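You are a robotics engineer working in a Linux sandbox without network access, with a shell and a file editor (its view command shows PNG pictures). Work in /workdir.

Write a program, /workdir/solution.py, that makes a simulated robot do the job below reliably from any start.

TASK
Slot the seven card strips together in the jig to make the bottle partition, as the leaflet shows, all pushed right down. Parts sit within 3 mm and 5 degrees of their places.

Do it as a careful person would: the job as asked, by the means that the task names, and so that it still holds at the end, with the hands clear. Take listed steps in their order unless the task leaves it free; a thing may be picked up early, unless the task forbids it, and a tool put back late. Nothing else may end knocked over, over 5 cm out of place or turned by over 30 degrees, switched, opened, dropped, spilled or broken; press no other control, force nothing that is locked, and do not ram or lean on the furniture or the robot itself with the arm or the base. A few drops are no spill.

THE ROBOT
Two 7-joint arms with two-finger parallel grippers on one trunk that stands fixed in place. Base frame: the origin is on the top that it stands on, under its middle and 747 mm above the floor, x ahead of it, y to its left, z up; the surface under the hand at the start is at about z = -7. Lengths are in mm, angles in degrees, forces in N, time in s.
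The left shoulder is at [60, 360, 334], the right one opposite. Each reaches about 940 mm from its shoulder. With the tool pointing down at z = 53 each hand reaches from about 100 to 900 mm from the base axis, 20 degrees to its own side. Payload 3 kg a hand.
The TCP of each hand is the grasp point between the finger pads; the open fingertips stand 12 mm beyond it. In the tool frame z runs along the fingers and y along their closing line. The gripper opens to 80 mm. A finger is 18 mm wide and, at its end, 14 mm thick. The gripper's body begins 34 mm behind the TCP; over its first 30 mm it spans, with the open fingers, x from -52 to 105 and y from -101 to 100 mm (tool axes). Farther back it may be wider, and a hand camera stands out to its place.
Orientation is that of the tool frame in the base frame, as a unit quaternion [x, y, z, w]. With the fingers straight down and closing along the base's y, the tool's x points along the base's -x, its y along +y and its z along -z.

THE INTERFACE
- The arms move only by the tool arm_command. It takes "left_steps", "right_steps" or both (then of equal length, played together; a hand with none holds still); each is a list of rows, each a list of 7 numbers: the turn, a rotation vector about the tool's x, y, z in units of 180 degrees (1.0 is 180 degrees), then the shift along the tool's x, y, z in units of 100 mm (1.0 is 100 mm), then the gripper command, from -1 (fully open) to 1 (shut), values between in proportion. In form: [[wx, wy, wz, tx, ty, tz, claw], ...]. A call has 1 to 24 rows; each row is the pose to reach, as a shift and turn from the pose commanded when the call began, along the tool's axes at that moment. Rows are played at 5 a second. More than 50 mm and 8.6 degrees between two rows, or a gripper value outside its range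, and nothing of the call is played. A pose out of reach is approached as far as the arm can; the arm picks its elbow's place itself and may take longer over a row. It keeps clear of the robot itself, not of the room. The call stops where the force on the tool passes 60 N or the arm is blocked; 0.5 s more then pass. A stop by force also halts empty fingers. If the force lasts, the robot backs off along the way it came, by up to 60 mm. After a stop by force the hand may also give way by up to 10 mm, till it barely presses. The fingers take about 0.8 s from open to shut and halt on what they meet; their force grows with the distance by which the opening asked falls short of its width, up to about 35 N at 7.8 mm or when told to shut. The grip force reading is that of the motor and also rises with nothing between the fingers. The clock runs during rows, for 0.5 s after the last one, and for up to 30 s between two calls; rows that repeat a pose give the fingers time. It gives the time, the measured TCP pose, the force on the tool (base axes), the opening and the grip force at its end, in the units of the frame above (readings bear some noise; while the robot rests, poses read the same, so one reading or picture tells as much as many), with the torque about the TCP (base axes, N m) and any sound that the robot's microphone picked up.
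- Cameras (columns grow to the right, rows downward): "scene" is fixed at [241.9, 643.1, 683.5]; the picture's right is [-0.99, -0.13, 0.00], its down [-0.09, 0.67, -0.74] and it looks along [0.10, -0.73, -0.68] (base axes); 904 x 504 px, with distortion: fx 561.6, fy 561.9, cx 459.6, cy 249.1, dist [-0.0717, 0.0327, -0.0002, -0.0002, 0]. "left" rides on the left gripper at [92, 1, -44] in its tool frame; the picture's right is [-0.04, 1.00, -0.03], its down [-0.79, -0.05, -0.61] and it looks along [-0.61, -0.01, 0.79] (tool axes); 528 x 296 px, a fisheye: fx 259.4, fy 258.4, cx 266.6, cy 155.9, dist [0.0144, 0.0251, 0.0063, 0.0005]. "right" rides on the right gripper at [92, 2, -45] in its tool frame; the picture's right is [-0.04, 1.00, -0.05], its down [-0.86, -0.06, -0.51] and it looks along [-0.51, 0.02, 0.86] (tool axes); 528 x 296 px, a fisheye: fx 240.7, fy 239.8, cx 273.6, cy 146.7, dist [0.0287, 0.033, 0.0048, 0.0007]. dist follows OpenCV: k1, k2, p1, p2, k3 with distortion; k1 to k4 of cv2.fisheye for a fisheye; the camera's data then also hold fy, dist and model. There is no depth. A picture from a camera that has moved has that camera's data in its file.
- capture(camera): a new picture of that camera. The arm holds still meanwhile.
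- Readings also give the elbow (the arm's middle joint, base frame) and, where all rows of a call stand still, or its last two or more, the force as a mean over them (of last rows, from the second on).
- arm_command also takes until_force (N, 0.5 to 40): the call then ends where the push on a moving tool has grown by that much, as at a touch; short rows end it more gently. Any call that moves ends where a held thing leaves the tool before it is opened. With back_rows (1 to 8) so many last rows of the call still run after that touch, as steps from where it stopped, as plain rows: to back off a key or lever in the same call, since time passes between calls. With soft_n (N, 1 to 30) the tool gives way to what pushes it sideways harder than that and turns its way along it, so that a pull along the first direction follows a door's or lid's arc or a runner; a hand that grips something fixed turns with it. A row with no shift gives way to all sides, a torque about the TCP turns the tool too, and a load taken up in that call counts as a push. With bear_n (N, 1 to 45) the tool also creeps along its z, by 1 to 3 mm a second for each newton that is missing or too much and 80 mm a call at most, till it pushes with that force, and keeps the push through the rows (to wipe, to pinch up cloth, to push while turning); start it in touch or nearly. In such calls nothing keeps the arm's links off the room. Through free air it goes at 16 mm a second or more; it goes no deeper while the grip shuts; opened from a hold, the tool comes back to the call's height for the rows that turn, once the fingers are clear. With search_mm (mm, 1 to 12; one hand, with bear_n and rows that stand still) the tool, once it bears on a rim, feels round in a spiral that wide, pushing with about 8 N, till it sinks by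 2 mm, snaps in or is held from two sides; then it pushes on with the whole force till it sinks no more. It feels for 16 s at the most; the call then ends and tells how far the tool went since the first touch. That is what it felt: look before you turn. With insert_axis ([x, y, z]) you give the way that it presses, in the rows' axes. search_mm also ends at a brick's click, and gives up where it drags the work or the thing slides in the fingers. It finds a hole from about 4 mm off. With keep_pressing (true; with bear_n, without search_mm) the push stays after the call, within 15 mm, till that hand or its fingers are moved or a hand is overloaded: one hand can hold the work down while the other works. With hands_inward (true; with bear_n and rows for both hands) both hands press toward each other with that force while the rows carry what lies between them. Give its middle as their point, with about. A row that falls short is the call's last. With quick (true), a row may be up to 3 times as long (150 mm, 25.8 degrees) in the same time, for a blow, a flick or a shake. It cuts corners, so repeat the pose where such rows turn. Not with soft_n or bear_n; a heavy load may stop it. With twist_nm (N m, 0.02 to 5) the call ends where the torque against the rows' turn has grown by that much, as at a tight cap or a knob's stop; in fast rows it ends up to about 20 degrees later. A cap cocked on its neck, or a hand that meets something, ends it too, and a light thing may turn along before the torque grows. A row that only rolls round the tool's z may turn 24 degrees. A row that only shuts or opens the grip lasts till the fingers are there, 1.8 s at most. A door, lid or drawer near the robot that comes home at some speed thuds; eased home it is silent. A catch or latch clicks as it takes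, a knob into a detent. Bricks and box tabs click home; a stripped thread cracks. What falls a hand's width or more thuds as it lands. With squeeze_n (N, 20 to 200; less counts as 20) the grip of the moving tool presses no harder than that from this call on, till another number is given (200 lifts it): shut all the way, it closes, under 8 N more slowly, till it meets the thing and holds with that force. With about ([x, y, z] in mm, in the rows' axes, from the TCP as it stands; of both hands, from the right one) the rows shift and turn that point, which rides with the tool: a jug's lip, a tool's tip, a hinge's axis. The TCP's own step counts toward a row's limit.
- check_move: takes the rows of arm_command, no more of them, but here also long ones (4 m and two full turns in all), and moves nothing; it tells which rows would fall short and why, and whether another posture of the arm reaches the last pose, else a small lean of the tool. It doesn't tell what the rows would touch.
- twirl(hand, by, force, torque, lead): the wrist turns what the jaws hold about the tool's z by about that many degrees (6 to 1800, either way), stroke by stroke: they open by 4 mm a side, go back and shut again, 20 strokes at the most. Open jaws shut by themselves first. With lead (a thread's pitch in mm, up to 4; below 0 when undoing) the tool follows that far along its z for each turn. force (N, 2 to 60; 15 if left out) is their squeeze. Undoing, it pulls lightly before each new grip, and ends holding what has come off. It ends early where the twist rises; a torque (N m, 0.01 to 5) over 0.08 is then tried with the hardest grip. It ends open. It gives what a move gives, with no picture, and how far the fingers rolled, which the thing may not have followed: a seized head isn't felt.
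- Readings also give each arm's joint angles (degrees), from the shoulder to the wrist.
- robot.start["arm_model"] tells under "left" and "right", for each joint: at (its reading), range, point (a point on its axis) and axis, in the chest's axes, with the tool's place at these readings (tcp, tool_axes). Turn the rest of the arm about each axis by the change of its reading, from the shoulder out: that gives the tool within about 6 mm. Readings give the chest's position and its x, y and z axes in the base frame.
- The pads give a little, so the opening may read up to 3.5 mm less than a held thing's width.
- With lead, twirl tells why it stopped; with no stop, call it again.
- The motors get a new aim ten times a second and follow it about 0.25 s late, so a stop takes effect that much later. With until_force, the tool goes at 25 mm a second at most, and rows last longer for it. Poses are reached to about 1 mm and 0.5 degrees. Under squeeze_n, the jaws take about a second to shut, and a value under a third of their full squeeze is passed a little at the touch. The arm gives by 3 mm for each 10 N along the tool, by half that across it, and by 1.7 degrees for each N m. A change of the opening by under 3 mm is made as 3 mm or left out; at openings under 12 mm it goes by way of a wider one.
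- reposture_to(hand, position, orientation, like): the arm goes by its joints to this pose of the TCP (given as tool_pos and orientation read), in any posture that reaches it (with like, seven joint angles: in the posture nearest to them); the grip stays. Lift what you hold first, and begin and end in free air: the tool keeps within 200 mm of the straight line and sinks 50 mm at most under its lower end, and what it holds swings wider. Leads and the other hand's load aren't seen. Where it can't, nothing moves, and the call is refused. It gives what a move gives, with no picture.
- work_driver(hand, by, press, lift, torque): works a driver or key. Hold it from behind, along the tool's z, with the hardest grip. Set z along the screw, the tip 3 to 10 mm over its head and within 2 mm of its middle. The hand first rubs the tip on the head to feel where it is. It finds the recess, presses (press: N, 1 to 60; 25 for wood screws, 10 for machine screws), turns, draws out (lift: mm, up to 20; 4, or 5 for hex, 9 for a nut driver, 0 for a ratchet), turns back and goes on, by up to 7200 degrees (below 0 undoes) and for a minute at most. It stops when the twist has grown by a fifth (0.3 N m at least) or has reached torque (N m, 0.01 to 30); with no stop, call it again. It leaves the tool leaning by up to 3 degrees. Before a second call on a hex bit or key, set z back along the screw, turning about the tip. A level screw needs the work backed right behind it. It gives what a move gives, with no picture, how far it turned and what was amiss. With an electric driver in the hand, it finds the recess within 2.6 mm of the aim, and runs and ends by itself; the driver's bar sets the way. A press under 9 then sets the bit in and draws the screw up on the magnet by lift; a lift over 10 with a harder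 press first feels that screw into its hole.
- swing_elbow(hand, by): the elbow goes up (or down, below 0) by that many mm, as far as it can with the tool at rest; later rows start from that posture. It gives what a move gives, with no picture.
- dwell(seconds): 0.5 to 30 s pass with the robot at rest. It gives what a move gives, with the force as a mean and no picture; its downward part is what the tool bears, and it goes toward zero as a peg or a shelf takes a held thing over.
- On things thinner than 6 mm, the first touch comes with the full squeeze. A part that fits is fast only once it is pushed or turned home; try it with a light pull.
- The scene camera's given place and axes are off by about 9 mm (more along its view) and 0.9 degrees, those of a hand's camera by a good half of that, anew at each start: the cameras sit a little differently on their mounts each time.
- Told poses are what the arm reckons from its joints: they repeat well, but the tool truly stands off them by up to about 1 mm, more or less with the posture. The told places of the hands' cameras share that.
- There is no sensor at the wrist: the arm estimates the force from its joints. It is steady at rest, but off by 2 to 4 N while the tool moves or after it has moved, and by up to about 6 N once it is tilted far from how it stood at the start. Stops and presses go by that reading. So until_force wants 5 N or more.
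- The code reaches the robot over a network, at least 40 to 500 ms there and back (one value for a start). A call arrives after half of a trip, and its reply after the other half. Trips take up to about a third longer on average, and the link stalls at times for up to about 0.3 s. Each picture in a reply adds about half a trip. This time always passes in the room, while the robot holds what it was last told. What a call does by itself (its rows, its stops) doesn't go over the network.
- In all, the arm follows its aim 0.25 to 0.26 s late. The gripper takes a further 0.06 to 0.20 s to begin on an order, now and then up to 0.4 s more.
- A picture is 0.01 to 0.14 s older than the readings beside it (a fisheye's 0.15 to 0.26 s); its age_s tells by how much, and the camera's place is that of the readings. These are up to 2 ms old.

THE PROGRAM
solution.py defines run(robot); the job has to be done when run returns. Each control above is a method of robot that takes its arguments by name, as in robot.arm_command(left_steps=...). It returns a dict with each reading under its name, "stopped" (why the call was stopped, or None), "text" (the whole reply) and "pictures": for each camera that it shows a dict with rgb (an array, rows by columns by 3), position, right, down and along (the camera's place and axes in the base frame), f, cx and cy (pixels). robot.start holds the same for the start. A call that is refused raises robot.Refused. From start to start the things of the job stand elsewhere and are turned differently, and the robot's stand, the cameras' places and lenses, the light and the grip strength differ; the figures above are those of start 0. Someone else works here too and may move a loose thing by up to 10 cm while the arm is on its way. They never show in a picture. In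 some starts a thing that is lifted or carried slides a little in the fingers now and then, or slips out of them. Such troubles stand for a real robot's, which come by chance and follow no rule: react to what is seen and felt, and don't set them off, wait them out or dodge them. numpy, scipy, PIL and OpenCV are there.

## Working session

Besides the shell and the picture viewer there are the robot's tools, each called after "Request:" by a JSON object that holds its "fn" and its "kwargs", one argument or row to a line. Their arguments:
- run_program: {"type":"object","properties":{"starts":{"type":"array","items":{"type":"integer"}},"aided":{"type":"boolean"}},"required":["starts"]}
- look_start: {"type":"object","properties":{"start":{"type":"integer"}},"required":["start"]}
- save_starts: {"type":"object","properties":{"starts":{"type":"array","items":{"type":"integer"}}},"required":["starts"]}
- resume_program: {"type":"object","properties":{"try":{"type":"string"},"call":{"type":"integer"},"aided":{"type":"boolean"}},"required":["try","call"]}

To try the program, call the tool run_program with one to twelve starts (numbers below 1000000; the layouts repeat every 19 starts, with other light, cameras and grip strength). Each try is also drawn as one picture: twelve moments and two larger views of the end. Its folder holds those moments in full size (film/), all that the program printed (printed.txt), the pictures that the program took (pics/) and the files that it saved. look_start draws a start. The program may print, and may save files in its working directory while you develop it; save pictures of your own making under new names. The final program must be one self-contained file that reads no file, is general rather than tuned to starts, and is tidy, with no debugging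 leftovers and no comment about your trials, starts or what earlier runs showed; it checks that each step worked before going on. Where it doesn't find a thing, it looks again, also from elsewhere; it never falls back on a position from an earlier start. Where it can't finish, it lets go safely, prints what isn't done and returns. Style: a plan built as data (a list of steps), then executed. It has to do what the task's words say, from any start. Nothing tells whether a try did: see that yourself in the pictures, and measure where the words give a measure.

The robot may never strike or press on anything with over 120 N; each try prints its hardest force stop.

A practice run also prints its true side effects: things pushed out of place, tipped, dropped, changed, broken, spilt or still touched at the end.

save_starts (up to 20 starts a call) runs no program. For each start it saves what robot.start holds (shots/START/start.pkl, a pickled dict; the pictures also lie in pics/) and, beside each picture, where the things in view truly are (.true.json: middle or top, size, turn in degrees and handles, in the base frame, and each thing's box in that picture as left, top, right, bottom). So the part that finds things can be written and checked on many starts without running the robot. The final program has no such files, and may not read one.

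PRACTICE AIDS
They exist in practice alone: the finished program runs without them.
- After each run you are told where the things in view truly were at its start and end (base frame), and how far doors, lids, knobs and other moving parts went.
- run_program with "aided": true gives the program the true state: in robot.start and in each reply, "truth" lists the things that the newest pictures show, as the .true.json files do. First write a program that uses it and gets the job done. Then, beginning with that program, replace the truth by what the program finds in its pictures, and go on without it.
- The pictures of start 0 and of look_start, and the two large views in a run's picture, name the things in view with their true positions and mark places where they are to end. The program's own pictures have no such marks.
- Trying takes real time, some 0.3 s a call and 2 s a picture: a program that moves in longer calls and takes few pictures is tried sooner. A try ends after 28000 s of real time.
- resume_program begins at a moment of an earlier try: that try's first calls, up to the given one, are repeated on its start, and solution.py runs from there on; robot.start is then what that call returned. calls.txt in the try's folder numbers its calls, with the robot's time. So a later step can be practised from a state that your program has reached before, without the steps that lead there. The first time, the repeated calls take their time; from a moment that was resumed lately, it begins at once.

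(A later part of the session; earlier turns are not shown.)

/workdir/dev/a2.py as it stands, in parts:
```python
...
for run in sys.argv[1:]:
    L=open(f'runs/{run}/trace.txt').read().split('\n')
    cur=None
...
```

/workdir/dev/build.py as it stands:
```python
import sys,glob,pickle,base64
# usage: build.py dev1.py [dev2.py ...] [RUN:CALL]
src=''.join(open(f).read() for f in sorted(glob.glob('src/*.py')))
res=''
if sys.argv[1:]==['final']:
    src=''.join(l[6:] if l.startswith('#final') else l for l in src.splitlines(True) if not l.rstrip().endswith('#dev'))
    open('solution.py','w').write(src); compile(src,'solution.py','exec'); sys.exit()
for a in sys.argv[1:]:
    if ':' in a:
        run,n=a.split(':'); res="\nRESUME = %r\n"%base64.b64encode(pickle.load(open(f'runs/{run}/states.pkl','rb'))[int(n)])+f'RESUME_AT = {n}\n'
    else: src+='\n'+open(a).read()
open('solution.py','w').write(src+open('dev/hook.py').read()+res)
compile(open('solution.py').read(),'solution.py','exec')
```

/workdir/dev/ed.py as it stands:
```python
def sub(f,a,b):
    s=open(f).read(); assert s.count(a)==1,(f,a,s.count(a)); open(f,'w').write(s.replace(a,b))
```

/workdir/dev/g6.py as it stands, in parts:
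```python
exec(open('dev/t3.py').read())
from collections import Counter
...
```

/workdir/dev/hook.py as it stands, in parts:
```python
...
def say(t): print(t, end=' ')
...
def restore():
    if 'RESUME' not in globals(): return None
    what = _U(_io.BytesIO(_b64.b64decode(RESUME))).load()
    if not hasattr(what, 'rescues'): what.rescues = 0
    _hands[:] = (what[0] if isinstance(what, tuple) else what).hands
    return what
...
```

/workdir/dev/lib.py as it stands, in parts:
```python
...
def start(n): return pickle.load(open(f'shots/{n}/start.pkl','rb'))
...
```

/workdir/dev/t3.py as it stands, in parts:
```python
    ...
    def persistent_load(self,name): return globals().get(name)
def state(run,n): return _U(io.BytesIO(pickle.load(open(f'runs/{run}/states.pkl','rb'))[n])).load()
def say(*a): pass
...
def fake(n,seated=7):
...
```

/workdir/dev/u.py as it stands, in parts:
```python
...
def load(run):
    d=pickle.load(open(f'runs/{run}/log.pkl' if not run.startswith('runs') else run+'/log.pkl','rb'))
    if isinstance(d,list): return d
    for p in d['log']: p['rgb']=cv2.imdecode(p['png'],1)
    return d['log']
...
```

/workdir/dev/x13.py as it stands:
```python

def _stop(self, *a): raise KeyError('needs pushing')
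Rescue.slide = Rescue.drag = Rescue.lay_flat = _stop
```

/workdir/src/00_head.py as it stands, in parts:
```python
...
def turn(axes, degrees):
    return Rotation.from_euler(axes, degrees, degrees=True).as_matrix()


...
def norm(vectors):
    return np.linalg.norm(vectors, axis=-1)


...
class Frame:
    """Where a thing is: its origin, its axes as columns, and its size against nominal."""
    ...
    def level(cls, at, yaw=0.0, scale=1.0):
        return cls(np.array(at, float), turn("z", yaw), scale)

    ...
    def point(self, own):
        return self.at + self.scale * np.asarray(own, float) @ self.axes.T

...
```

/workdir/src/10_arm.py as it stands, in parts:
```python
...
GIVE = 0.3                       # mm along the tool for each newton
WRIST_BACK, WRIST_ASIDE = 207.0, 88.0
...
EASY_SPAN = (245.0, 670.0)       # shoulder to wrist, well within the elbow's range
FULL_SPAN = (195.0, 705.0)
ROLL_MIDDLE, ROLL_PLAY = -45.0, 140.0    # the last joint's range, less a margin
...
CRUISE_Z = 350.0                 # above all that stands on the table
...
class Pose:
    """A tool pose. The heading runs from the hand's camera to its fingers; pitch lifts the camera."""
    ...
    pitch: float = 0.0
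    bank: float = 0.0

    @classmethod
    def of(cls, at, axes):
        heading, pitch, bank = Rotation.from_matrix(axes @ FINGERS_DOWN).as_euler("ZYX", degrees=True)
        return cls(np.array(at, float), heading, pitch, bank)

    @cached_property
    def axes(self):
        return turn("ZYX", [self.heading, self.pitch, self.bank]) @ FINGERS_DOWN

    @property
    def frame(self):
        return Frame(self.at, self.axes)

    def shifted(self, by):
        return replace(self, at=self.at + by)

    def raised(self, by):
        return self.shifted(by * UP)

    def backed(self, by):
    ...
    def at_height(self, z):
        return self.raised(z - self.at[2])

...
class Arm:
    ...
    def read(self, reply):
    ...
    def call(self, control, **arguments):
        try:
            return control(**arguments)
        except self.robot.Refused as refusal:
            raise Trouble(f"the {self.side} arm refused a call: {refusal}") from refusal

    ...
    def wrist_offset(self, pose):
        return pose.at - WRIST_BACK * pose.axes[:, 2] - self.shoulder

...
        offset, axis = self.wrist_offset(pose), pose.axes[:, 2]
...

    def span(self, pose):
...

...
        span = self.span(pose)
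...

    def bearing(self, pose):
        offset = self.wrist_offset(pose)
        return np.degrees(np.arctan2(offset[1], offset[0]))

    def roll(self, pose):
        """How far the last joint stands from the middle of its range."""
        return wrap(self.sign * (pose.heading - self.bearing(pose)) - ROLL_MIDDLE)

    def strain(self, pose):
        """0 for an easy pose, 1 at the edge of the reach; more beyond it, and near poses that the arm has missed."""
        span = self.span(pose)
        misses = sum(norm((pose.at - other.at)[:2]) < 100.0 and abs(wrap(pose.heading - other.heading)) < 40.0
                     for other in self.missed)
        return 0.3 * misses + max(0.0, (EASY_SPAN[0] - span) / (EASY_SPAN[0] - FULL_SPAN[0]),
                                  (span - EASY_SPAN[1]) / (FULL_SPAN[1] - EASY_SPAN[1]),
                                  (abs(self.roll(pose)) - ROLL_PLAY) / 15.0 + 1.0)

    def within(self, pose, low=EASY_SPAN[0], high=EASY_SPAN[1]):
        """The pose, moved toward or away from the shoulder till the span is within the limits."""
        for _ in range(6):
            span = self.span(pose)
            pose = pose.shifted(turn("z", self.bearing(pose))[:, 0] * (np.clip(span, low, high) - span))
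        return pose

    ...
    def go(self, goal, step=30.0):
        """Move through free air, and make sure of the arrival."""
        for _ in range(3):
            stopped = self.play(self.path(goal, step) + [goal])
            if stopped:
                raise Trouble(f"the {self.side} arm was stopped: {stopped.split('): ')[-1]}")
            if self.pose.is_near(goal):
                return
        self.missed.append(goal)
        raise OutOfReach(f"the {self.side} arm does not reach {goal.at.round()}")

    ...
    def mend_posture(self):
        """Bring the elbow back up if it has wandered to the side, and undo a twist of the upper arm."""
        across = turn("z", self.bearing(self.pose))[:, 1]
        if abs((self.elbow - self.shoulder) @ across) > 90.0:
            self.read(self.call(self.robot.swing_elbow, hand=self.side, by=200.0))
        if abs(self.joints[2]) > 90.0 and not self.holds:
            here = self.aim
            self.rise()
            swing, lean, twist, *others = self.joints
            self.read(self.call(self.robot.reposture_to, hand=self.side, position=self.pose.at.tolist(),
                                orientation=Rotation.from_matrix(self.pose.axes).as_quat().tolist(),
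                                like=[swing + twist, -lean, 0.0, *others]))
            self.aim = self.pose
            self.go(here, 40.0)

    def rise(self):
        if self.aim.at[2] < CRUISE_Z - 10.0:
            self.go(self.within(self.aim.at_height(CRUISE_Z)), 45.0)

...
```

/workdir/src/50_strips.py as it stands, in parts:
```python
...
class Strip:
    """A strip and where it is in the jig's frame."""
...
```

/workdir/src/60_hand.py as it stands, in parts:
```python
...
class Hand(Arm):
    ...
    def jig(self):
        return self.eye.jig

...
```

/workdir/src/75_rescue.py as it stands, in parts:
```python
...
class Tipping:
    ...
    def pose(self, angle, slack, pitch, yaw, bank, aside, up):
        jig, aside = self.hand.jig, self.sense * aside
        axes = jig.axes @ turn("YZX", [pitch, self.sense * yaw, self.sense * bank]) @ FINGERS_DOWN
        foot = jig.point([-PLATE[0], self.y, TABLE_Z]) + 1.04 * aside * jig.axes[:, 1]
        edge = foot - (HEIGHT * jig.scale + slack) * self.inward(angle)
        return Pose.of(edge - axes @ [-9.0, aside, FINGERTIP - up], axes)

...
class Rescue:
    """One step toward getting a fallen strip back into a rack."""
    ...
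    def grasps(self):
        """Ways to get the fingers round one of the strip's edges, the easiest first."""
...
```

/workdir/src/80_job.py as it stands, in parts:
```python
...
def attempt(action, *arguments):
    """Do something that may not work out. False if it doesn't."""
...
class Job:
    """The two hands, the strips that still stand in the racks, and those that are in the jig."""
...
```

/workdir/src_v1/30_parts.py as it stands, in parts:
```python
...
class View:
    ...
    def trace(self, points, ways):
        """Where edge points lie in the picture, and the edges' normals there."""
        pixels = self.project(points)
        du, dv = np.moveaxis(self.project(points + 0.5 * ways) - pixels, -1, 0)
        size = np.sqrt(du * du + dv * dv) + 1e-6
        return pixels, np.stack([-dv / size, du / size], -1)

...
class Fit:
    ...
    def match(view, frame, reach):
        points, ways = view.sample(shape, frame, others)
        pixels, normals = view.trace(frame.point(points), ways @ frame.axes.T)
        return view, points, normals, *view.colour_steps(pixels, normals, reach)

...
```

```bash
cd /workdir && python3 - <<'E'
exec(open('dev/ed.py').read())
f='src/10_arm.py'
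sub(f,'''    def span(self, pose):
        """Distance from shoulder to wrist with the elbow up."""
        offset, axis = self.wrist_offset(pose), pose.axes[:, 2]
        along = offset @ axis
        return np.hypot(along, norm(offset - along * axis) - WRIST_ASIDE)
''','''    def wrist(self, pose):
        """The way from shoulder to wrist with the elbow up: across the tool's axis, and along it."""
        offset, axis = self.wrist_offset(pose), pose.axes[:, 2]
        return norm(offset - offset @ axis * axis) - WRIST_ASIDE, offset @ axis

    def span(self, pose):
        return np.hypot(*self.wrist(pose))

    def bend(self, pose):
        """How far the wrist is bent. It may wind itself up when it passes through straight."""
        span = self.span(pose)
        inner = np.arccos(min((span ** 2 + FOREARM ** 2 - UPPER_ARM ** 2) / (2.0 * span * FOREARM), 1.0))
        return np.degrees(np.arctan2(*self.wrist(pose)) - inner) - FOREARM_CRANK
''')
sub(f,'WRIST_BACK, WRIST_ASIDE = 207.0, 88.0\n','WRIST_BACK, WRIST_ASIDE = 207.0, 88.0\nUPPER_ARM, FOREARM, FOREARM_CRANK = 327.0, 393.0, 12.0\n')
sub(f,'''    @property
    def axes(self):
        return turn("ZYX"''','''    @cached_property
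    def axes(self):
        return turn("ZYX"''')
E
cat > dev/t6.py <<'E'
exec(open('dev/t3.py').read())
import re,glob
job=state('075_start138',208); h=job.hands[0]
for p in pickle.load(open('runs/075_start138/log.pkl','rb'))['log'][2:40:5]:
    h.read(p['read']); print(h.joints, round(h.bend(h.pose)))
for d in sorted(glob.glob('runs/075*')+glob.glob('runs/061*')):
    S=pickle.load(open(d+'/states.pkl','rb')); job=state(d[5:],sorted(S)[2]); H={h.side[0]:h for h in job.hands}; B=[]
    for l in open(d+'/trace.txt'):
        m=re.match(r'(\d+) t\d+ arm (.) \[(\S+) (\S+) (\S+)\] h(\S+) p(\S+) b(\S+)',l)
        if m and m[2] in H and int(m[1])>10:
            h=H[m[2]]; v=[float(x) for x in m.groups()[2:]]; P=Pose(Frame.level(h.jig.at,h.jig.yaw).point(v[:3]),v[3]+h.jig.yaw,*v[4:]); B.append((round(h.bend(P)),int(m[1]),round(h.span(P))))
    print(d[5:],min(B),end='; ')
E
python3 dev/t6.py
```

```text
[-5.6, -14.1, -4.3, 168.4, -4.2, 25.8, -65.1] 26
[-5.6, -7.1, -0.9, 168.0, 10.0, 12.8, -29.5] 13
[13.7, 2.0, 31.6, 142.7, 13.2, 55.7, 22.8] 55
[-5.9, -9.0, 22.0, 159.3, 5.1, 47.8, -2.4] 48
[-8.8, -11.3, 16.1, 165.9, -40.0, 28.4, -60.4] 22
[9.6, 2.5, 35.6, 142.3, 12.8, 56.2, 22.9] 55
[-14.3, -0.6, 9.3, 153.9, -52.4, 40.6, -43.6] 26
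[3.5, -18.8, 15.2, 166.1, 8.2, 48.3, -2.6] 48
061_start119 (0, 17, 245); 061_start120 (7, 391, 279); 061_start121 (5, 87, 269); 061_start122 (5, 86, 259); 061_start123 (7, 169, 277); 061_start124 (10, 193, 323); 061_start125 (3, 425, 259); 061_start126 (6, 182, 261); 061_start127 (7, 327, 288); 061_start128 (6, 89, 279); 061_start129 (4, 224, 262); 061_start130 (7, 138, 279); 075_start131 (4, 300, 272); 075_start132 (9, 129, 320); 075_start133 (4, 86, 258); 075_start134 (3, 265, 257); 075_start135 (6, 277, 280); 075_start136 (5, 86, 256); 075_start137 (5, 215, 266); 075_start138 (-28, 212, 225); 075_start139 (10, 89, 316); 075_start140 (4, 114, 254); 075_start141 (4, 87, 257); 075_start142 (6, 263, 275); 
```

```bash
cd /workdir && python3 - <<'E'
exec(open('dev/ed.py').read())
f='src/10_arm.py'
sub(f,'''(abs(self.roll(pose)) - ROLL_PLAY) / 15.0 + 1.0)''','''(abs(self.roll(pose)) - ROLL_PLAY) / 15.0 + 1.0, -self.bend(pose) / 25.0)''')
s=open(f).read()
a=s.index('        if abs(self.joints[2]) > 90.0'); b=s.index('    def rise(self)')
s=s[:a]+'''        if self.wound_up and not self.holds:
            here = self.aim
            self.rise()
            self.unwind()
            self.go(here, 40.0)

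    @property
    def wound_up(self):
        return abs(self.joints[2]) > 90.0 or abs(self.joints[4]) > 130.0

    def unwind(self):
        """Go up high by the joints, into the arm's plain posture."""
        goal = self.within(Pose(self.aim.at, 0.0).at_height(CRUISE_Z))
        like = [-self.sign * self.bearing(goal), -10.0, 0.0, 135.0, 0.0, 55.0, self.roll(goal) + ROLL_MIDDLE]
        self.read(self.call(self.robot.reposture_to, hand=self.side, position=goal.at.tolist(), like=like,
                            orientation=Rotation.from_matrix(goal.axes).as_quat().tolist()))
        self.aim = self.pose

'''+s[b:]
open(f,'w').write(s)
sub(f,'''        self.missed.append(goal)
''','''        if self.wound_up:
            self.unwind()
        else:
            self.missed.append(goal)
''')
sub(f,'and undo a twist of the upper arm','and undo a twist of the arm')
E
cat > /tmp/q.py <<'E'
def run(robot):
    global SHOWQ; SHOWQ=True
    job=restore(); job.hands[0].missed=[]
    attempt(job.find_strips) or attempt(job.find_strips); print(len(job.loose))
E
python3 dev/build.py /tmp/q.py 076_start138:220
```

```text
(no output)
```

Request:
{"fn": "resume_program", "kwargs": {
  "try": "076_start138",
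  "call": 220
}}

```text
start 138: the program ran to its end; ended at 453 s after 22 calls; force stops 0; side effects: none; picture: runs/077_start138/film.png
truly, at the start (base frame, mm): long strip middle [303.0, -166.0, 28.0], turned 13.0 degrees; long strip middle [305.0, -201.0, 28.0], turned 13.0 degrees; long strip middle [318.0, -232.0, 28.0], turned 13.0 degrees; short strip middle [392.0, -544.0, 28.0], turned 13.0 degrees; short strip middle [399.0, -577.0, 28.0], turned 13.0 degrees; short strip middle [407.0, -610.0, 28.0], turned 13.0 degrees; short strip middle [415.0, -642.0, 28.0], turned 13.0 degrees; leaflet middle [595.0, -411.0, 131.0], turned -79.0 degrees; spine cloth roll middle [506.0, -112.0, 5.0], turned -117.0 degrees; leaflet middle [494.0, 235.0, 131.0], turned -77.0 degrees; green swatch middle [351.0, -52.0, 11.0], turned -66.0 degrees; blue swatch middle [331.0, 29.0, 11.0], turned -77.0 degrees; spine cloth roll middle [488.0, -736.0, 5.0], turned -126.0 degrees; orange swatch middle [335.0, 108.0, 11.0], turned -77.0 degrees
truly, at the end (base frame, mm): long strip middle [393.0, -385.0, 32.0], turned -77.0 degrees; long strip middle [356.0, -394.0, 32.0], turned -77.0 degrees; long strip middle [320.0, -403.0, 32.0], turned -77.0 degrees; short strip middle [396.0, -546.0, 39.0], turned 12.0 degrees; short strip middle [399.0, -577.0, 28.0], turned 13.0 degrees; short strip middle [407.0, -610.0, 28.0], turned 13.0 degrees; short strip middle [405.0, -513.0, 29.0], turned 13.0 degrees; leaflet middle [595.0, -411.0, 131.0], turned -79.0 degrees; spine cloth roll middle [506.0, -112.0, 5.0], turned -117.0 degrees; green swatch middle [351.0, -52.0, 11.0], turned -66.0 degrees; purple swatch middle [199.0, -80.0, 11.0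], turned -77.0 degrees; blue swatch middle [331.0, 29.0, 11.0], turned -77.0 degrees; cream swatch middle [150.0, -24.0, 11.0], turned -54.0 degrees; orange swatch middle [335.0, 108.0, 11.0], turned -77.0 degrees; red swatch middle [193.0, 82.0, 11.0], turned -70.0 degrees
Setback: neither hand gets a view of the work.
2
real 21 cpu 1
```

```bash
cd /workdir && cut -c1-200 runs/077_start138/trace.txt | head -9
```

```text
221 t418 arm r [4.3 -121.2 158.4] h31.0 p12.0 b-11.2 F[1.7 1.1 0.3] g0.0    q[-131, -26, 108, 134, -163, -33, 100]
222 t419 arm r [4.6 -119.9 158.6] h30.5 p12.0 b-11.3 F[1.7 0.7 -0.2] g0.0    q[-131, -26, 108, 134, -163, -33, 100]
223 t420 arm r [4.6 -118.8 158.5] h29.5 p11.9 b-11.7 F[0.9 0.8 -0.1] g0.0    q[-130, -26, 107, 135, -162, -33, 101]
224 t425 rep r [4.5 -118.5 345.4] h-13.4 p-0.1 b-0.1 F[2.2 -1.5 -0.5] g0.0 hand=right posit=[387.8, -508.1, 350.0] like=[np.float64(-24.305486183357765), -10.0, 0.0, 135.0, 0.0, 55.0, np.float64(-24.3
225 t427 arm r [40.1 -324.7 346.1] h0.1 p22.9 b0.1 F[2.0 -0.9 -0.2] g0.0    q[-29, 6, -5, 107, -16, 83, -43]
226 t429 arm r [40.5 -323.5 157.0] h0.2 p23.0 b0.2 F[3.7 -0.3 -0.3] g0.0    q[-29, 19, -6, 118, -18, 60, -37]
227 t430 arm r [40.5 -323.5 157.3] h0.2 p23.0 b0.2 F[3.6 -0.2 -0.2] g0.0    q[-29, 19, -6, 118, -17, 60, -37]
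228 capture right #0 rack
229 t434 arm r [39.6 -73.4 157.3] h0.2 p23.0 b0.2 F[2.3 -1.3 -0.2] g0.0    q[-16, -2, 4, 148, -11, 56, -17]
```

```bash
cd /workdir && cat > dev/t7.py <<'E'
exec(open('dev/t3.py').read())
def F(x,y,z,yaw,lean,slope=0): return Frame(np.array([x,y,z],float),turn('ZYX',[yaw,slope,lean]))
CASES=[('brR+','short',F(0,-124,18,0,105),3,[-154]),('brR-','short',F(5,-127,19,0,-77),3,[-256]),('lastR','short',F(0,-215,11.5,0,90),6,None),
 ('lastR-','short',F(0,-190,11.5,0,-90),6,None),('top','short',F(5,-30,57,5,90),3,[-154]),('brL','long',F(0,125,18,10,-105),1,[166,234]),('brLn','long',F(0,122,8,10,-125),2,[166,200,234]),
 ('lastL','long',F(0,195,11.5,5,90),2,[166,200,234]),('plate','long',F(0,10,1,40,90),0,[166]),('comb','long',F(0,10,21.2,85,90),0,[166]),('outR','short',F(0,-290,0,0,115),3,[-256]),('outL','long',F(0,270,0,0,-115),0,[234])]
print('  ',*['%-9s'%c[0] for c in CASES])
for n in map(int,sys.argv[1:]):
    out=[]
    for name,kind,f,seated,gone in CASES:
        job=fake(n,seated); job.rescues=1
        if n==5: job.hands=job.hands[1:]
        job.loose=[s for s in job.loose if gone and all(abs(s.frame.at[1]*job.hands[0].jig.scale-y)>17 for y in gone) and (seated<3 or s.kind=='short')]
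        g=next(Rescue(job,Strip(kind,f)).grasps(),None)
        out.append('%-9s'%('%s%d/%d%s'%(g.info[0],abs(g.info[4]),g.info[5],'tebe'[g.side//90]) if g else '-'))
    print('%2d'%n,*out,flush=True)
E
(python3 dev/t7.py 0 1 2 3 4 5 6 7 8 | grep -v guess > /tmp/a.txt &  python3 dev/t7.py 9 10 11 12 13 14 15 16 17 18 | grep -v guess > /tmp/b.txt; wait); cat /tmp/a.txt; tail -n +2 /tmp/b.txt
```

```text
   brR+      brR-      lastR     lastR-    top       brL       brLn      lastL     plate     comb      outR      outL     
 0 r56/15e   r56/12e   l62/12e   l62/12e   l45/20t   r56/15e   r56/8e    r68/10e   -         r56/10b   -         -        
 1 l56/15e   l56/15e   l62/12e   l62/12e   l45/20t   r62/12e   r68/8e    r62/12e   -         r56/8b    -         -        
 2 l62/10e   l56/15e   l62/12e   l62/12e   l45/20t   r56/15e   r68/8e    r62/12e   -         r56/8b    -         -        
 3 l68/10e   r56/12e   l62/12e   r62/12e   l45/20t   r56/15e   l55/8b    r62/12e   -         r56/10b   -         -        
 4 l56/15e   l56/15e   l62/12e   l62/12e   l45/20e   r62/12e   r55/10b   l62/8e    -         l56/8b    -         -        
 5 r62/10e   -         r62/12e   r62/12e   r45/20t   -         r55/8b    -         -         r68/10t   -         -        
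 6 l56/15e   l56/15e   -         -         l45/20e   r62/12e   l55/10b   r62/12e   -         l68/10b   -         -        
 7 l56/15e   l56/15e   l62/12e   l62/12e   l45/20e   r56/15e   r62/8e    r62/12e   -         r56/10b   -         -        
 8 l56/15e   l56/15e   l62/12e   l62/12e   l45/20e   r56/15e   r62/8e    r62/12e   -         r56/10b   -         -        
 9 l56/15e   l56/15e   l62/12e   l62/12e   l45/20t   r56/10e   l55/8b    r68/10e   -         r56/10b   -         -        
10 l56/15e   l56/8e    l62/12e   l62/12e   l45/20t   r56/15e   r62/8e    r68/10e   -         r56/10b   -         -        
11 l62/10e   l56/15e   l62/12e   l62/12e   l45/20t   r56/15e   r68/8e    r62/12e   -         r56/8b    -         -        
12 l56/15e   l56/12e   l62/12e   l62/12e   l45/20e   r62/12e   r62/8e    r62/12e   -         r56/10b   -         -        
13 l62/12e   r56/10e   l62/12e   l62/12e   l45/20t   r56/15e   r68/8e    r68/10e   -         r56/8b    -         -        
14 l56/15e   l56/15e   -         -         l45/20e   r62/12e   r62/8e    r62/12e   -         l68/10b   -         -        
15 l56/15e   l56/15e   l62/12e   l62/12e   l45/20e   r62/12e   r62/8e    r62/12e   -         r62/12b   -         -        
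16 l56/15e   l56/15e   -         -         l45/20e   r62/12e   r68/8e    r62/12e   -         l68/10b   -         r62/8e   
17 l56/15e   l56/15e   l62/12e   l62/12e   l45/20e   r62/12e   r55/10b   r62/12e   -         l62/8b    -         r62/8e   
18 l62/12e   r56/15e   l62/12e   l62/12e   l45/20t   r56/15e   r68/8e    r68/10e   -         r56/8b    -         -        
```

```bash
cd /workdir && cat > dev/x15.py <<'E'

def before(job, step):
    if not hasattr(job, 'drops'):
        rng = np.random.default_rng(int(abs(job.robot.start['pictures']['scene']['position'][0])*1000))
        job.drops = {k: int(rng.integers(10, 23)) for k in range(7) if rng.random() < 0.7}
    job.robot.drop_in = None
    if step.action is Job.slot_in:
        i = len(job.seated)
        if not job.drops and not job.upset: return True
        if i in job.drops: job.robot.drop_in = job.drops.pop(i); print(f'\nD{i}', end=' ')
Job.inspect = lambda self: None
def attempt(action, *arguments):
    try: action(*arguments)
    except Trouble as t:
        if 'test drop' not in str(t): say('!'+str(t)[-32:])
        return False
    return True
_say0 = None
def _quiet(t):
    if not (t[0] == 'p' and t[1] in '-0123456789' or t[0] in 'ls' and t[1] in 'LR'): print(t, end=' ')
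_run0 = run
def run(robot):
    globals()['say'] = _quiet
    try: _run0(robot)
    except KeyError as e: print(e)
LIMIT = 2600
E
python3 dev/build.py dev/x13.py dev/x15.py
```

```text
(no output)
```

Request:
{"fn": "run_program", "kwargs": {
  "starts": [143,144,145,146,147,148,149,150,151,154,157,158],
  "aided": true
}}

```text
start 143: the program ran to its end; ended at 1164 s after 538 calls; force stops 0; side effects: none; picture: runs/078_start143/film.png
truly, at the start (base frame, mm): long strip middle [321.0, 255.0, 29.0], turned -10.0 degrees; long strip middle [248.0, -161.0, 29.0], turned -10.0 degrees; long strip middle [236.0, -228.0, 29.0], turned -10.0 degrees; short strip middle [254.0, -128.0, 29.0], turned -10.0 degrees; short strip middle [315.0, 221.0, 29.0], turned -10.0 degrees; short strip middle [242.0, -194.0, 29.0], turned -10.0 degrees; short strip middle [309.0, 188.0, 29.0], turned -10.0 degrees; leaflet middle [506.0, -34.0, 119.0], turned -91.0 degrees; leaflet middle [655.0, 547.0, 119.0], turned -100.0 degrees; orange swatch middle [458.0, 494.0, 12.0], turned -100.0 degrees; blue swatch middle [423.0, 423.0, 12.0], turned -100.0 degrees; green swatch middle [421.0, 346.0, 12.0], turned -100.0 degrees; cream swatch middle [285.0, 456.0, 12.0], turned -81.0 degrees; red swatch middle [287.0, 522.0, 12.0], turned -84.0 degrees; spine cloth roll middle [536.0, 243.0, 7.0], turned -49.0 degrees; purple swatch middle [259.0, 374.0, 12.0], turned -100.0 degrees
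truly, at the end (base frame, mm): long strip middle [280.0, 24.0, 33.0], turned 80.0 degrees; long strip middle [318.0, 17.0, 33.0], turned -100.0 degrees; long strip middle [244.0, 30.0, 33.0], turned 80.0 degrees; short strip middle [284.0, 42.0, 33.0], turned -10.0 degrees; short strip middle [290.0, 80.0, 33.0], turned -10.0 degrees; short strip middle [271.0, -32.0, 33.0], turned -10.0 degrees; short strip middle [277.0, 5.0, 33.0], turned -10.0 degrees; red swatch middle [287.0, 522.0, 12.0], turned -84.0 degrees; title cover middle [298.0, 698.0, 13.0], turned -100.0 degrees; cream swatch middle [285.0, 456.0, 12.0], turned -81.0 degrees; orange swatch middle [458.0, 494.0, 12.0], turned -100.0 degrees; binding nut middle [225.0, 654.0, -1.0], turned 50.0 degrees; blue swatch middle [423.0, 423.0, 12.0], turned -100.0 degrees; purple swatch middle [259.0, 374.0, 12.0], turned -100.0 degrees; cut board pile middle [462.0, -397.0, 10.0], turned 34.0 degrees; leaflet middle [655.0, 547.0, 119.0], turned -100.0 degrees

D1 <-7,108,21 t116 y-10 w1 TRUE 0,123,5 t54> <-85,57,18 t2 y-89 w-3 TRUE 0,123,5 t54> <-58,79,41 t91 y-89 w-1 TRUE 0,123,5 t54> <0,124,5 t53 y0 w23> <0,124,5 t53 y0 w28> liftr,73,15,12,-42,15,0 g12 g2.1 
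D4 !ded pose is now the measured one 
D6 The partition is made, with all seven strips right down.

END l0,-1,28/0 l39,-1,28/0 l-36,-1,28/2 s1,18,28/0 s1,56,28/0 s1,-58,28/0 s1,-20,28/0
real 1100 cpu 64

start 144: the program ran to its end; ended at 216 s after 123 calls; force stops 0; side effects: none; picture: runs/078_start144/film.png
truly, at the start (base frame, mm): 
truly, at the end (base frame, mm): 

D0 <0,-7,1 t90 y-29 w31> 'needs pushing'
real 167 cpu 26

start 145: the program ran to its end; ended at 961 s after 574 calls; force stops 1, the hardest at 71 N; side effects: the hand isn't clear of part long; picture: runs/078_start145/film.png
truly, at the start (base frame, mm): long strip middle [306.0, 235.0, 36.0], turned 0.0 degrees; long strip middle [306.0, 202.0, 36.0], turned 0.0 degrees; long strip middle [306.0, 168.0, 36.0], turned 0.0 degrees; short strip middle [308.0, -153.0, 36.0], turned 0.0 degrees; short strip middle [308.0, -186.0, 36.0], turned 0.0 degrees; short strip middle [309.0, -220.0, 36.0], turned 0.0 degrees; short strip middle [309.0, -254.0, 36.0], turned 0.0 degrees; leaflet middle [563.0, -58.0, 138.0], turned -85.0 degrees; spine cloth roll middle [534.0, 247.0, 13.0], turned 135.0 degrees; spine cloth roll middle [392.0, -306.0, 13.0], turned -123.0 degrees; green swatch middle [388.0, 343.0, 19.0], turned -90.0 degrees; leaflet middle [582.0, 583.0, 138.0], turned -90.0 degrees; cut board pile middle [543.0, -409.0, 19.0], turned 39.0 degrees; blue swatch middle [365.0, 417.0, 19.0], turned -95.0 degrees; orange swatch middle [398.0, 495.0, 19.0], turned -90.0 degrees
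truly, at the end (base frame, mm): long strip middle [270.0, 2.0, 40.0], turned -90.0 degrees; long strip middle [307.0, 2.0, 40.0], turned 90.0 degrees; long strip middle [345.0, 2.0, 40.0], turned 90.0 degrees; short strip middle [307.0, 21.0, 40.0], turned 0.0 degrees; short strip middle [308.0, -17.0, 40.0], turned 0.0 degrees; short strip middle [307.0, 59.0, 40.0], turned 0.0 degrees; short strip middle [309.0, -254.0, 36.0], turned 0.0 degrees; leaflet middle [563.0, -58.0, 138.0], turned -85.0 degrees; spine cloth roll middle [534.0, 247.0, 13.0], turned 135.0 degrees; green swatch middle [388.0, 343.0, 19.0], turned -90.0 degrees; purple swatch middle [247.0, 343.0, 19.0], turned -95.0 degrees; orange swatch middle [398.0, 495.0, 19.0], turned -90.0 degrees; red swatch middle [261.0, 495.0, 19.0], turned -89.0 degrees; leaflet middle [582.0, 583.0, 138.0], turned -90.0 degrees; title cover middle [204.0, 668.0, 19.0], turned -90.0 degrees; blue swatch middle [365.0, 417.0, 19.0], turned -95.0 degrees

D1 
D2 <-10,174,11 t90 y-11 w30> liftr,-15,0,28,-62,12,90 ! does not reach [206. 178. 132.] <-10,174,11 t89 y-10 w30> liftr,15,0,28,62,12,270 ! does not reach [205. 178. 132.] <-10,174,11 t89 y-11 w30> liftl,73,0,22,-68,10,0 g17 g0.8 
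D4 ! short strip slid in the fingers 
D5 
END l-37,1,29/3 l0,0,29/0 l38,0,29/0 s0,19,29/0 s1,-19,29/0 s0,57,29/1 s0,-256,25/0
real 874 cpu 56

start 146: the program ran to its end; ended at 1381 s after 663 calls; force stops 1, the hardest at 86 N; side effects: part short was dropped, not set down; picture: runs/078_start146/film.png
truly, at the start (base frame, mm): 
truly, at the end (base frame, mm): 

D0 <2,19,14 t91 y-77 w30> liftr,38,15,28,-64,8,0 ! get round the fallen long strip <-29,19,14 t92 y-73 w33> liftr,38,15,28,-65,8,0 g14 g0.8 
D1 <-19,88,38 t81 y-46 w26> liftr,0,0,34,-46,20,0 ! does not reach [243. 116. 139.] <-19,88,37 t81 y-47 w28> liftr,15,0,34,-30,20,270 g10 g1.7 hand 
D2 <-59,35,14 t118 y-69 w33> liftr,0,0,22,68,10,270 ! does not reach [196. 153. 115.] <-59,35,14 t118 y-69 w34> liftr,0,30,34,-56,15,90 g19 g1.7 hand hand 
D3 <22,-8,41 t43 y-89 w-1?> <1,-17,36 t176 y-90 w3 TRUE 0,-126,3 t58> <-6,-35,42 t18 y-90 w-1?> <8,184,26 t157 y-90 w3 TRUE 0,-126,3 t58> <18,19,36 t9 y1 w0 TRUE 0,-126,3 t58> <-1,-124,4 t57 y-179 w23?> <-1,-125,4 t57 y179 w25?> 'needs pushing'
real 1043 cpu 137

start 147: the program ran to its end; ended at 1872 s after 950 calls; force stops 0; side effects: none; picture: runs/078_start147/film.png
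truly, at the start (base frame, mm): 
truly, at the end (base frame, mm): long strip middle [326.0, -115.0, 37.0], turned -98.0 degrees; long strip middle [261.0, -296.0, 21.0], turned 174.0 degrees; long strip middle [290.0, -109.0, 37.0], turned 82.0 degrees; short strip middle [266.0, -266.0, 34.0], turned -8.0 degrees; short strip middle [314.0, 56.0, 34.0], turned -8.0 degrees; short strip middle [258.0, -329.0, 34.0], turned -8.0 degrees; short strip middle [319.0, 88.0, 34.0], turned 172.0 degrees; green swatch middle [422.0, 209.0, 18.0], turned -104.0 degrees; blue swatch middle [422.0, 292.0, 18.0], turned -98.0 degrees; purple swatch middle [259.0, 239.0, 18.0], turned -98.0 degrees; spine cloth roll middle [596.0, 141.0, 12.0], turned -87.0 degrees; cream swatch middle [259.0, 316.0, 18.0], turned -98.0 degrees; orange swatch middle [446.0, 371.0, 18.0], turned -91.0 degrees; leaflet middle [532.0, -149.0, 137.0], turned -89.0 degrees; red swatch middle [292.0, 388.0, 18.0], turned -98.0 degrees; title cover middle [289.0, 565.0, 19.0], turned -98.0 degrees

D0 <0,60,19 t96 y125 w33?> liftr,15,15,34,46,15,270 g14 g1.0 hand 
D2 <-3,-179,32 t50 y0 w14?> <-3,-184,27 t53 y0 w23?> liftr,73,15,22,-31,20,0 g6 g0.0 !ngers do not hold the long strip <-10,-193,39 t63 y0 w4?> <-2,-200,13 t92 y-179 w7?> <-1,-180,26 t155 y-178 w4?> <NONE -1,-180,26 t155 y-178 w4?> <-22,-180,30 t58 y-11 w0?> <1,-171,35 t53 y12 w-1?> <56,29,8 t128 y-89 w0 TRUE -1,-196,10 t90> <-35,308,14 t141 y-179 w5 TRUE -1,-197,11 t90> <-11,308,11 t41 y0 w3 TRUE -1,-197,11 t90> !no long strip stands in a rack <-45,315,17 t24 y0 w4 TRUE -1,-197,11 t90> <-12,314,17 t28 y0 w2 TRUE -1,-197,11 t90> <-84,23,17 t4 y-91 w-1 TRUE -1,-196,10 t90> <-38,305,9 t50 y0 w2 TRUE -1,-197,11 t90> <19,1,52 t151 y-90 w-6?>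 <-101,-19,13 t27 y-91 w0?> <-128,-266,-10 t89 y-81 w1?> <-276,-199,13 t33 y-159 w2?> <-14,-192,36 t121 y0 w5?> !no long strip stands in a rack <-29,-192,37 t123 y0 w1?> <-128,-266,-11 t89 y-81 w1?> <6,-25,36 t166 y-90 w0?> <-14,-193,39 t116 y179 w5?> <-246,-189,22 t145 y-160 w1?> <-99,19,13 t27 y-89 w0?> <56,30,8 t127 y-90 w0 TRUE -1,-196,10 t90> <-40,306,7 t49 y0 w0 TRUE -1,-197,11 t90> <-28,313,14 t150 y-179 w1 TRUE -1,-197,11 t90> !no long strip stands in a rack <-17,316,17 t24 y0 w-2 TRUE -1,-197,11 t90> <-4,314,16 t28 y-179 w3 TRUE -1,-197,11 t90> <46,200,58 t163 y-179 w0 TRUE -1,-196,10 t90> <-47,306,6 t49 y0 w4 TRUE -1,-197,11 t90> <-91,-1,14 t5 y-84 w-5?> <-98,-18,13 t25 y-90 w0?> <-195,-216,-10 t88 y-171 w9?> <NONE -195,-216,-10 t88 y-171 w9?> <-289,-205,19 t33 y-159 w2?> <-13,-193,38 t121 y-179 w4?> !no long strip stands in a rack <38,-37,63 t114 y-90 w0?> <-2,-180,25 t156 y0 w3?> <19,32,52 t29 y-89 w-5?> <-2,-200,13 t92 y179 w9?> <-289,-205,19 t146 y-160 w2?> <-100,12,13 t27 y-90 w-1?> <20,-23,52 t28 y-89 w-2 TRUE -1,-196,10 t90> <-39,307,16 t142 y-178 w4 TRUE -1,-197,11 t90> <0,313,14 t28 y-179 w2 TRUE -1,-197,11 t90> 'needs pushing'

END l36,0,26/0 l-2,-188,10/90 l0,1,26/0 s-1,-158,23/6 s-1,167,23/0 s0,-222,23/0 s0,200,23/0
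real 1417 cpu 372

start 148: the program ran to its end; ended at 516 s after 280 calls; force stops 1, the hardest at 60 N; side effects: none; picture: runs/078_start148/film.png
truly, at the start (base frame, mm): long strip middle [329.0, -195.0, 27.0], turned 179.0 degrees; long strip middle [329.0, -262.0, 27.0], turned -1.0 degrees; long strip middle [330.0, -162.0, 27.0], turned -1.0 degrees; short strip middle [333.0, 160.0, 27.0], turned -1.0 degrees; short strip middle [334.0, 227.0, 27.0], turned 179.0 degrees; short strip middle [329.0, -228.0, 27.0], turned -1.0 degrees; short strip middle [334.0, 193.0, 27.0], turned -1.0 degrees; leaflet middle [538.0, -56.0, 124.0], turned -91.0 degrees; spine cloth roll middle [591.0, 300.0, 4.0], turned -117.0 degrees; green swatch middle [418.0, 333.0, 11.0], turned -91.0 degrees; spine cloth roll middle [447.0, -320.0, 4.0], turned -80.0 degrees; blue swatch middle [396.0, 406.0, 11.0], turned -79.0 degrees; cut board pile middle [608.0, -431.0, 10.0], turned -14.0 degrees; purple swatch middle [259.0, 325.0, 11.0], turned -98.0 degrees; orange swatch middle [431.0, 485.0, 11.0], turned -91.0 degrees; leaflet middle [617.0, 570.0, 124.0], turned -91.0 degrees
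truly, at the end (base frame, mm): long strip middle [331.0, -6.0, 31.0], turned 89.0 degrees; long strip middle [298.0, -196.0, 14.0], turned 4.0 degrees; long strip middle [368.0, -7.0, 31.0], turned -91.0 degrees; short strip middle [333.0, 160.0, 27.0], turned -1.0 degrees; short strip middle [334.0, 227.0, 27.0], turned 179.0 degrees; short strip middle [329.0, -230.0, 27.0], turned -1.0 degrees; short strip middle [334.0, 193.0, 27.0], turned -1.0 degrees; leaflet middle [539.0, -56.0, 124.0], turned -91.0 degrees; spine cloth roll middle [447.0, -320.0, 4.0], turned -80.0 degrees; cut board pile middle [608.0, -431.0, 10.0], turned -14.0 degrees

D0 <56,-24,13 t110 y-63 w35> <56,-24,13 t110 y-64 w36> liftl,0,0,12,57,15,180 g12 g1.9 hand 
D2 <-32,-197,10 t90 y2 w22 TRUE -31,-193,10 t91> 'needs pushing'

END l0,1,28/0 l-31,-190,11/91 l37,0,28/0 s-1,167,24/0 s0,234,24/0 s0,-223,24/6 s0,200,24/0
real 426 cpu 45

start 149: the program ran to its end; ended at 1196 s after 621 calls; force stops 0; side effects: none; picture: runs/078_start149/film.png
truly, at the start (base frame, mm): long strip middle [272.0, -282.0, 32.0], turned -8.0 degrees; long strip middle [328.0, 103.0, 32.0], turned -8.0 degrees; long strip middle [323.0, 72.0, 32.0], turned -8.0 degrees; short strip middle [333.0, 134.0, 32.0], turned -8.0 degrees; short strip middle [277.0, -251.0, 32.0], turned -8.0 degrees; short strip middle [268.0, -313.0, 32.0], turned -8.0 degrees; short strip middle [263.0, -345.0, 32.0], turned -8.0 degrees; leaflet middle [556.0, -147.0, 136.0], turned -104.0 degrees; cut board pile middle [496.0, -571.0, 60.0], turned -5.0 degrees; spine cloth roll middle [316.0, -513.0, 11.0], turned -126.0 degrees; spine cloth roll middle [625.0, 151.0, 11.0], turned -90.0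 degrees; green swatch middle [430.0, 231.0, 17.0], turned -98.0 degrees
truly, at the end (base frame, mm): long strip middle [265.0, -90.0, 36.0], turned 82.0 degrees; long strip middle [334.0, -100.0, 36.0], turned 82.0 degrees; long strip middle [299.0, -95.0, 36.0], turned 82.0 degrees; short strip middle [302.0, -78.0, 36.0], turned -8.0 degrees; short strip middle [297.0, -113.0, 36.0], turned -8.0 degrees; short strip middle [307.0, -43.0, 36.0], turned -9.0 degrees; short strip middle [292.0, -148.0, 36.0], turned -8.0 degrees; cut board pile middle [496.0, -571.0, 60.0], turned -5.0 degrees; title cover middle [297.0, 579.0, 18.0], turned -98.0 degrees; spine cloth roll middle [316.0, -513.0, 11.0], turned -126.0 degrees; binding nut middle [236.0, 511.0, 4.0], turned 77.0 degrees; red swatch middle [256.0, 397.0, 17.0], turned -86.0 degrees; orange swatch middle [460.0, 391.0, 17.0], turned -110.0 degrees; cream swatch middle [269.0, 320.0, 17.0], turned -78.0 degrees; leaflet middle [657.0, 441.0, 136.0], turned -97.0 degrees; blue swatch middle [430.0, 308.0, 17.0], turned -98.0 degrees

D0 <-3,49,17 t96 y127 w36> liftr,15,0,34,47,15,270 g16 g1.3 hand 
D1 <14,75,42 t64 y-123 w33> liftl,-38,0,12,-51,15,0 g4 g1.8 
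D3 <0,101,28 t9 y179 w20> <0,101,28 t9 y0 w12> <0,101,24 t7 y0 w9 TRUE 0,100,28 t10> <0,100,28 t12 y179 w15> liftr,19,0,0,-12,20,0 g2 g1.3 
D6 The partition is made, with all seven strips right down.

END l-34,0,27/2 l35,0,27/0 l0,0,27/0 s0,17,27/0 s1,-18,27/0 s0,52,27/0 s1,-54,27/0
real 1176 cpu 73

start 150: the program ran to its end; ended at 263 s after 160 calls; force stops 0; side effects: none; picture: runs/078_start150/film.png
truly, at the start (base frame, mm): 
truly, at the end (base frame, mm): 

D0 <2,23,15 t93 y-70 w35?> liftl,-38,0,22,71,8,0 g16 g0.0 !ngers do not hold the long strip <37,38,16 t92 y-72 w31?> 'needs pushing'
real 215 cpu 38

start 151: the program ran to its end; ended at 618 s after 303 calls; force stops 0; side effects: none; picture: runs/078_start151/film.png
truly, at the start (base frame, mm): long strip middle [210.0, -219.0, 24.0], turned -13.0 degrees; long strip middle [237.0, -129.0, 24.0], turned 167.0 degrees; long strip middle [230.0, -160.0, 24.0], turned -13.0 degrees; short strip middle [317.0, 219.0, 24.0], turned 167.0 degrees; short strip middle [310.0, 188.0, 24.0], turned -13.0 degrees; short strip middle [223.0, -191.0, 24.0], turned -13.0 degrees; short strip middle [324.0, 251.0, 24.0], turned -13.0 degrees; leaflet middle [502.0, -9.0, 118.0], turned -95.0 degrees; spine cloth roll middle [585.0, 287.0, 3.0], turned -123.0 degrees; leaflet middle [674.0, 528.0, 118.0], turned -103.0 degrees; green swatch middle [429.0, 338.0, 9.0], turned -103.0 degrees; cut board pile middle [453.0, -371.0, 47.0], turned 29.0 degrees; blue swatch middle [423.0, 416.0, 9.0], turned -104.0 degrees; orange swatch middle [468.0, 499.0, 9.0], turned -120.0 degrees; spine cloth roll middle [317.0, -323.0, 3.0], turned -150.0 degrees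; red swatch middle [336.0, 520.0, 9.0], turned -105.0 degrees
truly, at the end (base frame, mm): long strip middle [311.0, -185.0, 3.0], turned -25.0 degrees; long strip middle [307.0, 17.0, 28.0], turned 77.0 degrees; long strip middle [272.0, 25.0, 28.0], turned -103.0 degrees; short strip middle [317.0, 219.0, 24.0], turned 167.0 degrees; short strip middle [310.0, 188.0, 24.0], turned -13.0 degrees; short strip middle [224.0, -193.0, 24.0], turned -13.0 degrees; short strip middle [324.0, 251.0, 24.0], turned -13.0 degrees; spine cloth roll middle [317.0, -323.0, 3.0], turned -150.0 degrees; cut board pile middle [453.0, -371.0, 47.0], turned 29.0 degrees; leaflet middle [503.0, -9.0, 118.0], turned -95.0 degrees

D0 
D2 !es not reach [ 246. -225.  106.] <5,-195,11 t89 y-2 w23> liftl,-15,0,28,62,12,90 g0 g0.0 hand !ngers do not hold the long strip <89,-208,2 t91 y168 w9> <89,-208,2 t91 y168 w18> 'needs pushing'

END l84,-195,2/92 l35,1,27/0 l-1,1,27/0 s-1,200,23/0 s-1,168,23/0 s1,-222,23/6 s-1,233,23/0
real 435 cpu 45

start 154: the program ran to its end; ended at 845 s after 416 calls; force stops 0; side effects: none; picture: runs/078_start154/film.png
truly, at the start (base frame, mm): 
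truly, at the end (base frame, mm): long strip middle [310.0, 106.0, 30.0], turned -85.0 degrees; long strip middle [346.0, 110.0, 30.0], turned -85.0 degrees; long strip middle [382.0, 113.0, 30.0], turned -85.0 degrees; short strip middle [344.0, 128.0, 32.0], turned -175.0 degrees; short strip middle [341.0, 164.0, 31.0], turned 5.0 degrees; short strip middle [348.0, 92.0, 31.0], turned 5.0 degrees; short strip middle [351.0, 55.0, 31.0], turned 5.0 degrees; orange swatch middle [371.0, 607.0, 11.0], turned -84.0 degrees; blue swatch middle [379.0, 531.0, 11.0], turned -85.0 degrees; green swatch middle [388.0, 452.0, 11.0], turned -85.0 degrees; leaflet middle [567.0, 710.0, 117.0], turned -83.0 degrees; purple swatch middle [233.0, 442.0, 11.0], turned -85.0 degrees

D2 
D3 
D4 
D6 The partition is made, with all seven strips right down.

END l-36,0,27/3 l1,0,27/0 l37,0,27/0 s0,19,29/0 s0,55,28/0 s1,-18,28/0 s1,-55,28/0
real 918 cpu 20

start 157: the program ran to its end; ended at 210 s after 112 calls; force stops 0; side effects: part long was dropped, not set down; picture: runs/078_start157/film.png
truly, at the start (base frame, mm): long strip middle [303.0, -166.0, 28.0], turned 13.0 degrees; long strip middle [305.0, -201.0, 28.0], turned 13.0 degrees; long strip middle [318.0, -232.0, 28.0], turned 13.0 degrees; short strip middle [392.0, -544.0, 28.0], turned 13.0 degrees; short strip middle [399.0, -577.0, 28.0], turned 13.0 degrees; short strip middle [407.0, -610.0, 28.0], turned 13.0 degrees; short strip middle [415.0, -642.0, 28.0], turned 13.0 degrees; spine cloth roll middle [506.0, -112.0, 5.0], turned -117.0 degrees; leaflet middle [595.0, -411.0, 131.0], turned -79.0 degrees; leaflet middle [494.0, 235.0, 131.0], turned -77.0 degrees; green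 swatch middle [351.0, -52.0, 11.0], turned -66.0 degrees; blue swatch middle [331.0, 29.0, 11.0], turned -77.0 degrees; orange swatch middle [335.0, 108.0, 11.0], turned -77.0 degrees; spine cloth roll middle [488.0, -736.0, 5.0], turned -126.0 degrees
truly, at the end (base frame, mm): long strip middle [393.0, -384.0, 32.0], turned -77.0 degrees; long strip middle [327.0, -380.0, 18.0], turned -63.0 degrees; long strip middle [318.0, -232.0, 28.0], turned 13.0 degrees; short strip middle [392.0, -544.0, 28.0], turned 13.0 degrees; short strip middle [399.0, -577.0, 28.0], turned 13.0 degrees; short strip middle [407.0, -610.0, 28.0], turned 13.0 degrees; short strip middle [415.0, -642.0, 28.0], turned 13.0 degrees; leaflet middle [595.0, -411.0, 131.0], turned -79.0 degrees; spine cloth roll middle [506.0, -112.0, 5.0], turned -117.0 degrees; green swatch middle [351.0, -52.0, 11.0], turned -66.0 degrees; purple swatch middle [199.0, -80.0, 11.0], turned -77.0 degrees; blue swatch middle [331.0, 29.0, 11.0], turned -77.0 degrees; spine cloth roll middle [488.0, -736.0, 5.0], turned -126.0 degrees; cream swatch middle [150.0, -24.0, 11.0], turned -54.0 degrees

D1 <-25,19,15 t92 y-76 w34> 'needs pushing'

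END l37,2,28/0 l-26,20,14/92 l-2,167,24/0 s0,-154,24/0 s-1,-188,24/0 s0,-222,24/0 s0,-255,24/0
real 177 cpu 20

start 158: the program ran to its end; ended at 1112 s after 574 calls; force stops 0; side effects: none; picture: runs/078_start158/film.png
truly, at the start (base frame, mm): 
truly, at the end (base frame, mm): long strip middle [334.0, -137.0, 37.0], turned 76.0 degrees; long strip middle [262.0, -119.0, 37.0], turned -104.0 degrees; long strip middle [298.0, -129.0, 37.0], turned -104.0 degrees; short strip middle [303.0, -111.0, 38.0], turned 166.0 degrees; short strip middle [312.0, -75.0, 37.0], turned -14.0 degrees; short strip middle [294.0, -146.0, 38.0], turned -14.0 degrees; short strip middle [284.0, -182.0, 37.0], turned -14.0 degrees; title cover middle [367.0, 542.0, 18.0], turned -104.0 degrees; spine cloth roll middle [266.0, -544.0, 10.0], turned -117.0 degrees; cut board pile middle [446.0, -540.0, 18.0], turned -16.0 degrees; binding nut middle [327.0, 418.0, 4.0], turned 128.0 degrees; red swatch middle [351.0, 366.0, 17.0], turned -104.0 degrees; cream swatch middle [311.0, 298.0, 17.0], turned -104.0 degrees

D0 <-6,91,25 t89 y140 w28> liftl,38,0,28,62,12,0 g18 g1.2 
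D2 
D3 <-1,179,34 t32 y-179 w22?> <-1,179,35 t32 y179 w24?> liftr,19,0,12,20,20,0 g4 g3.3 part 
D5 
D6 The partition is made, with all seven strips right down.

END l36,1,27/1 l-38,1,27/1 l-1,0,27/0 s0,19,28/0 s0,56,27/0 s0,-17,28/0 s-1,-55,27/1
real 1119 cpu 50
```

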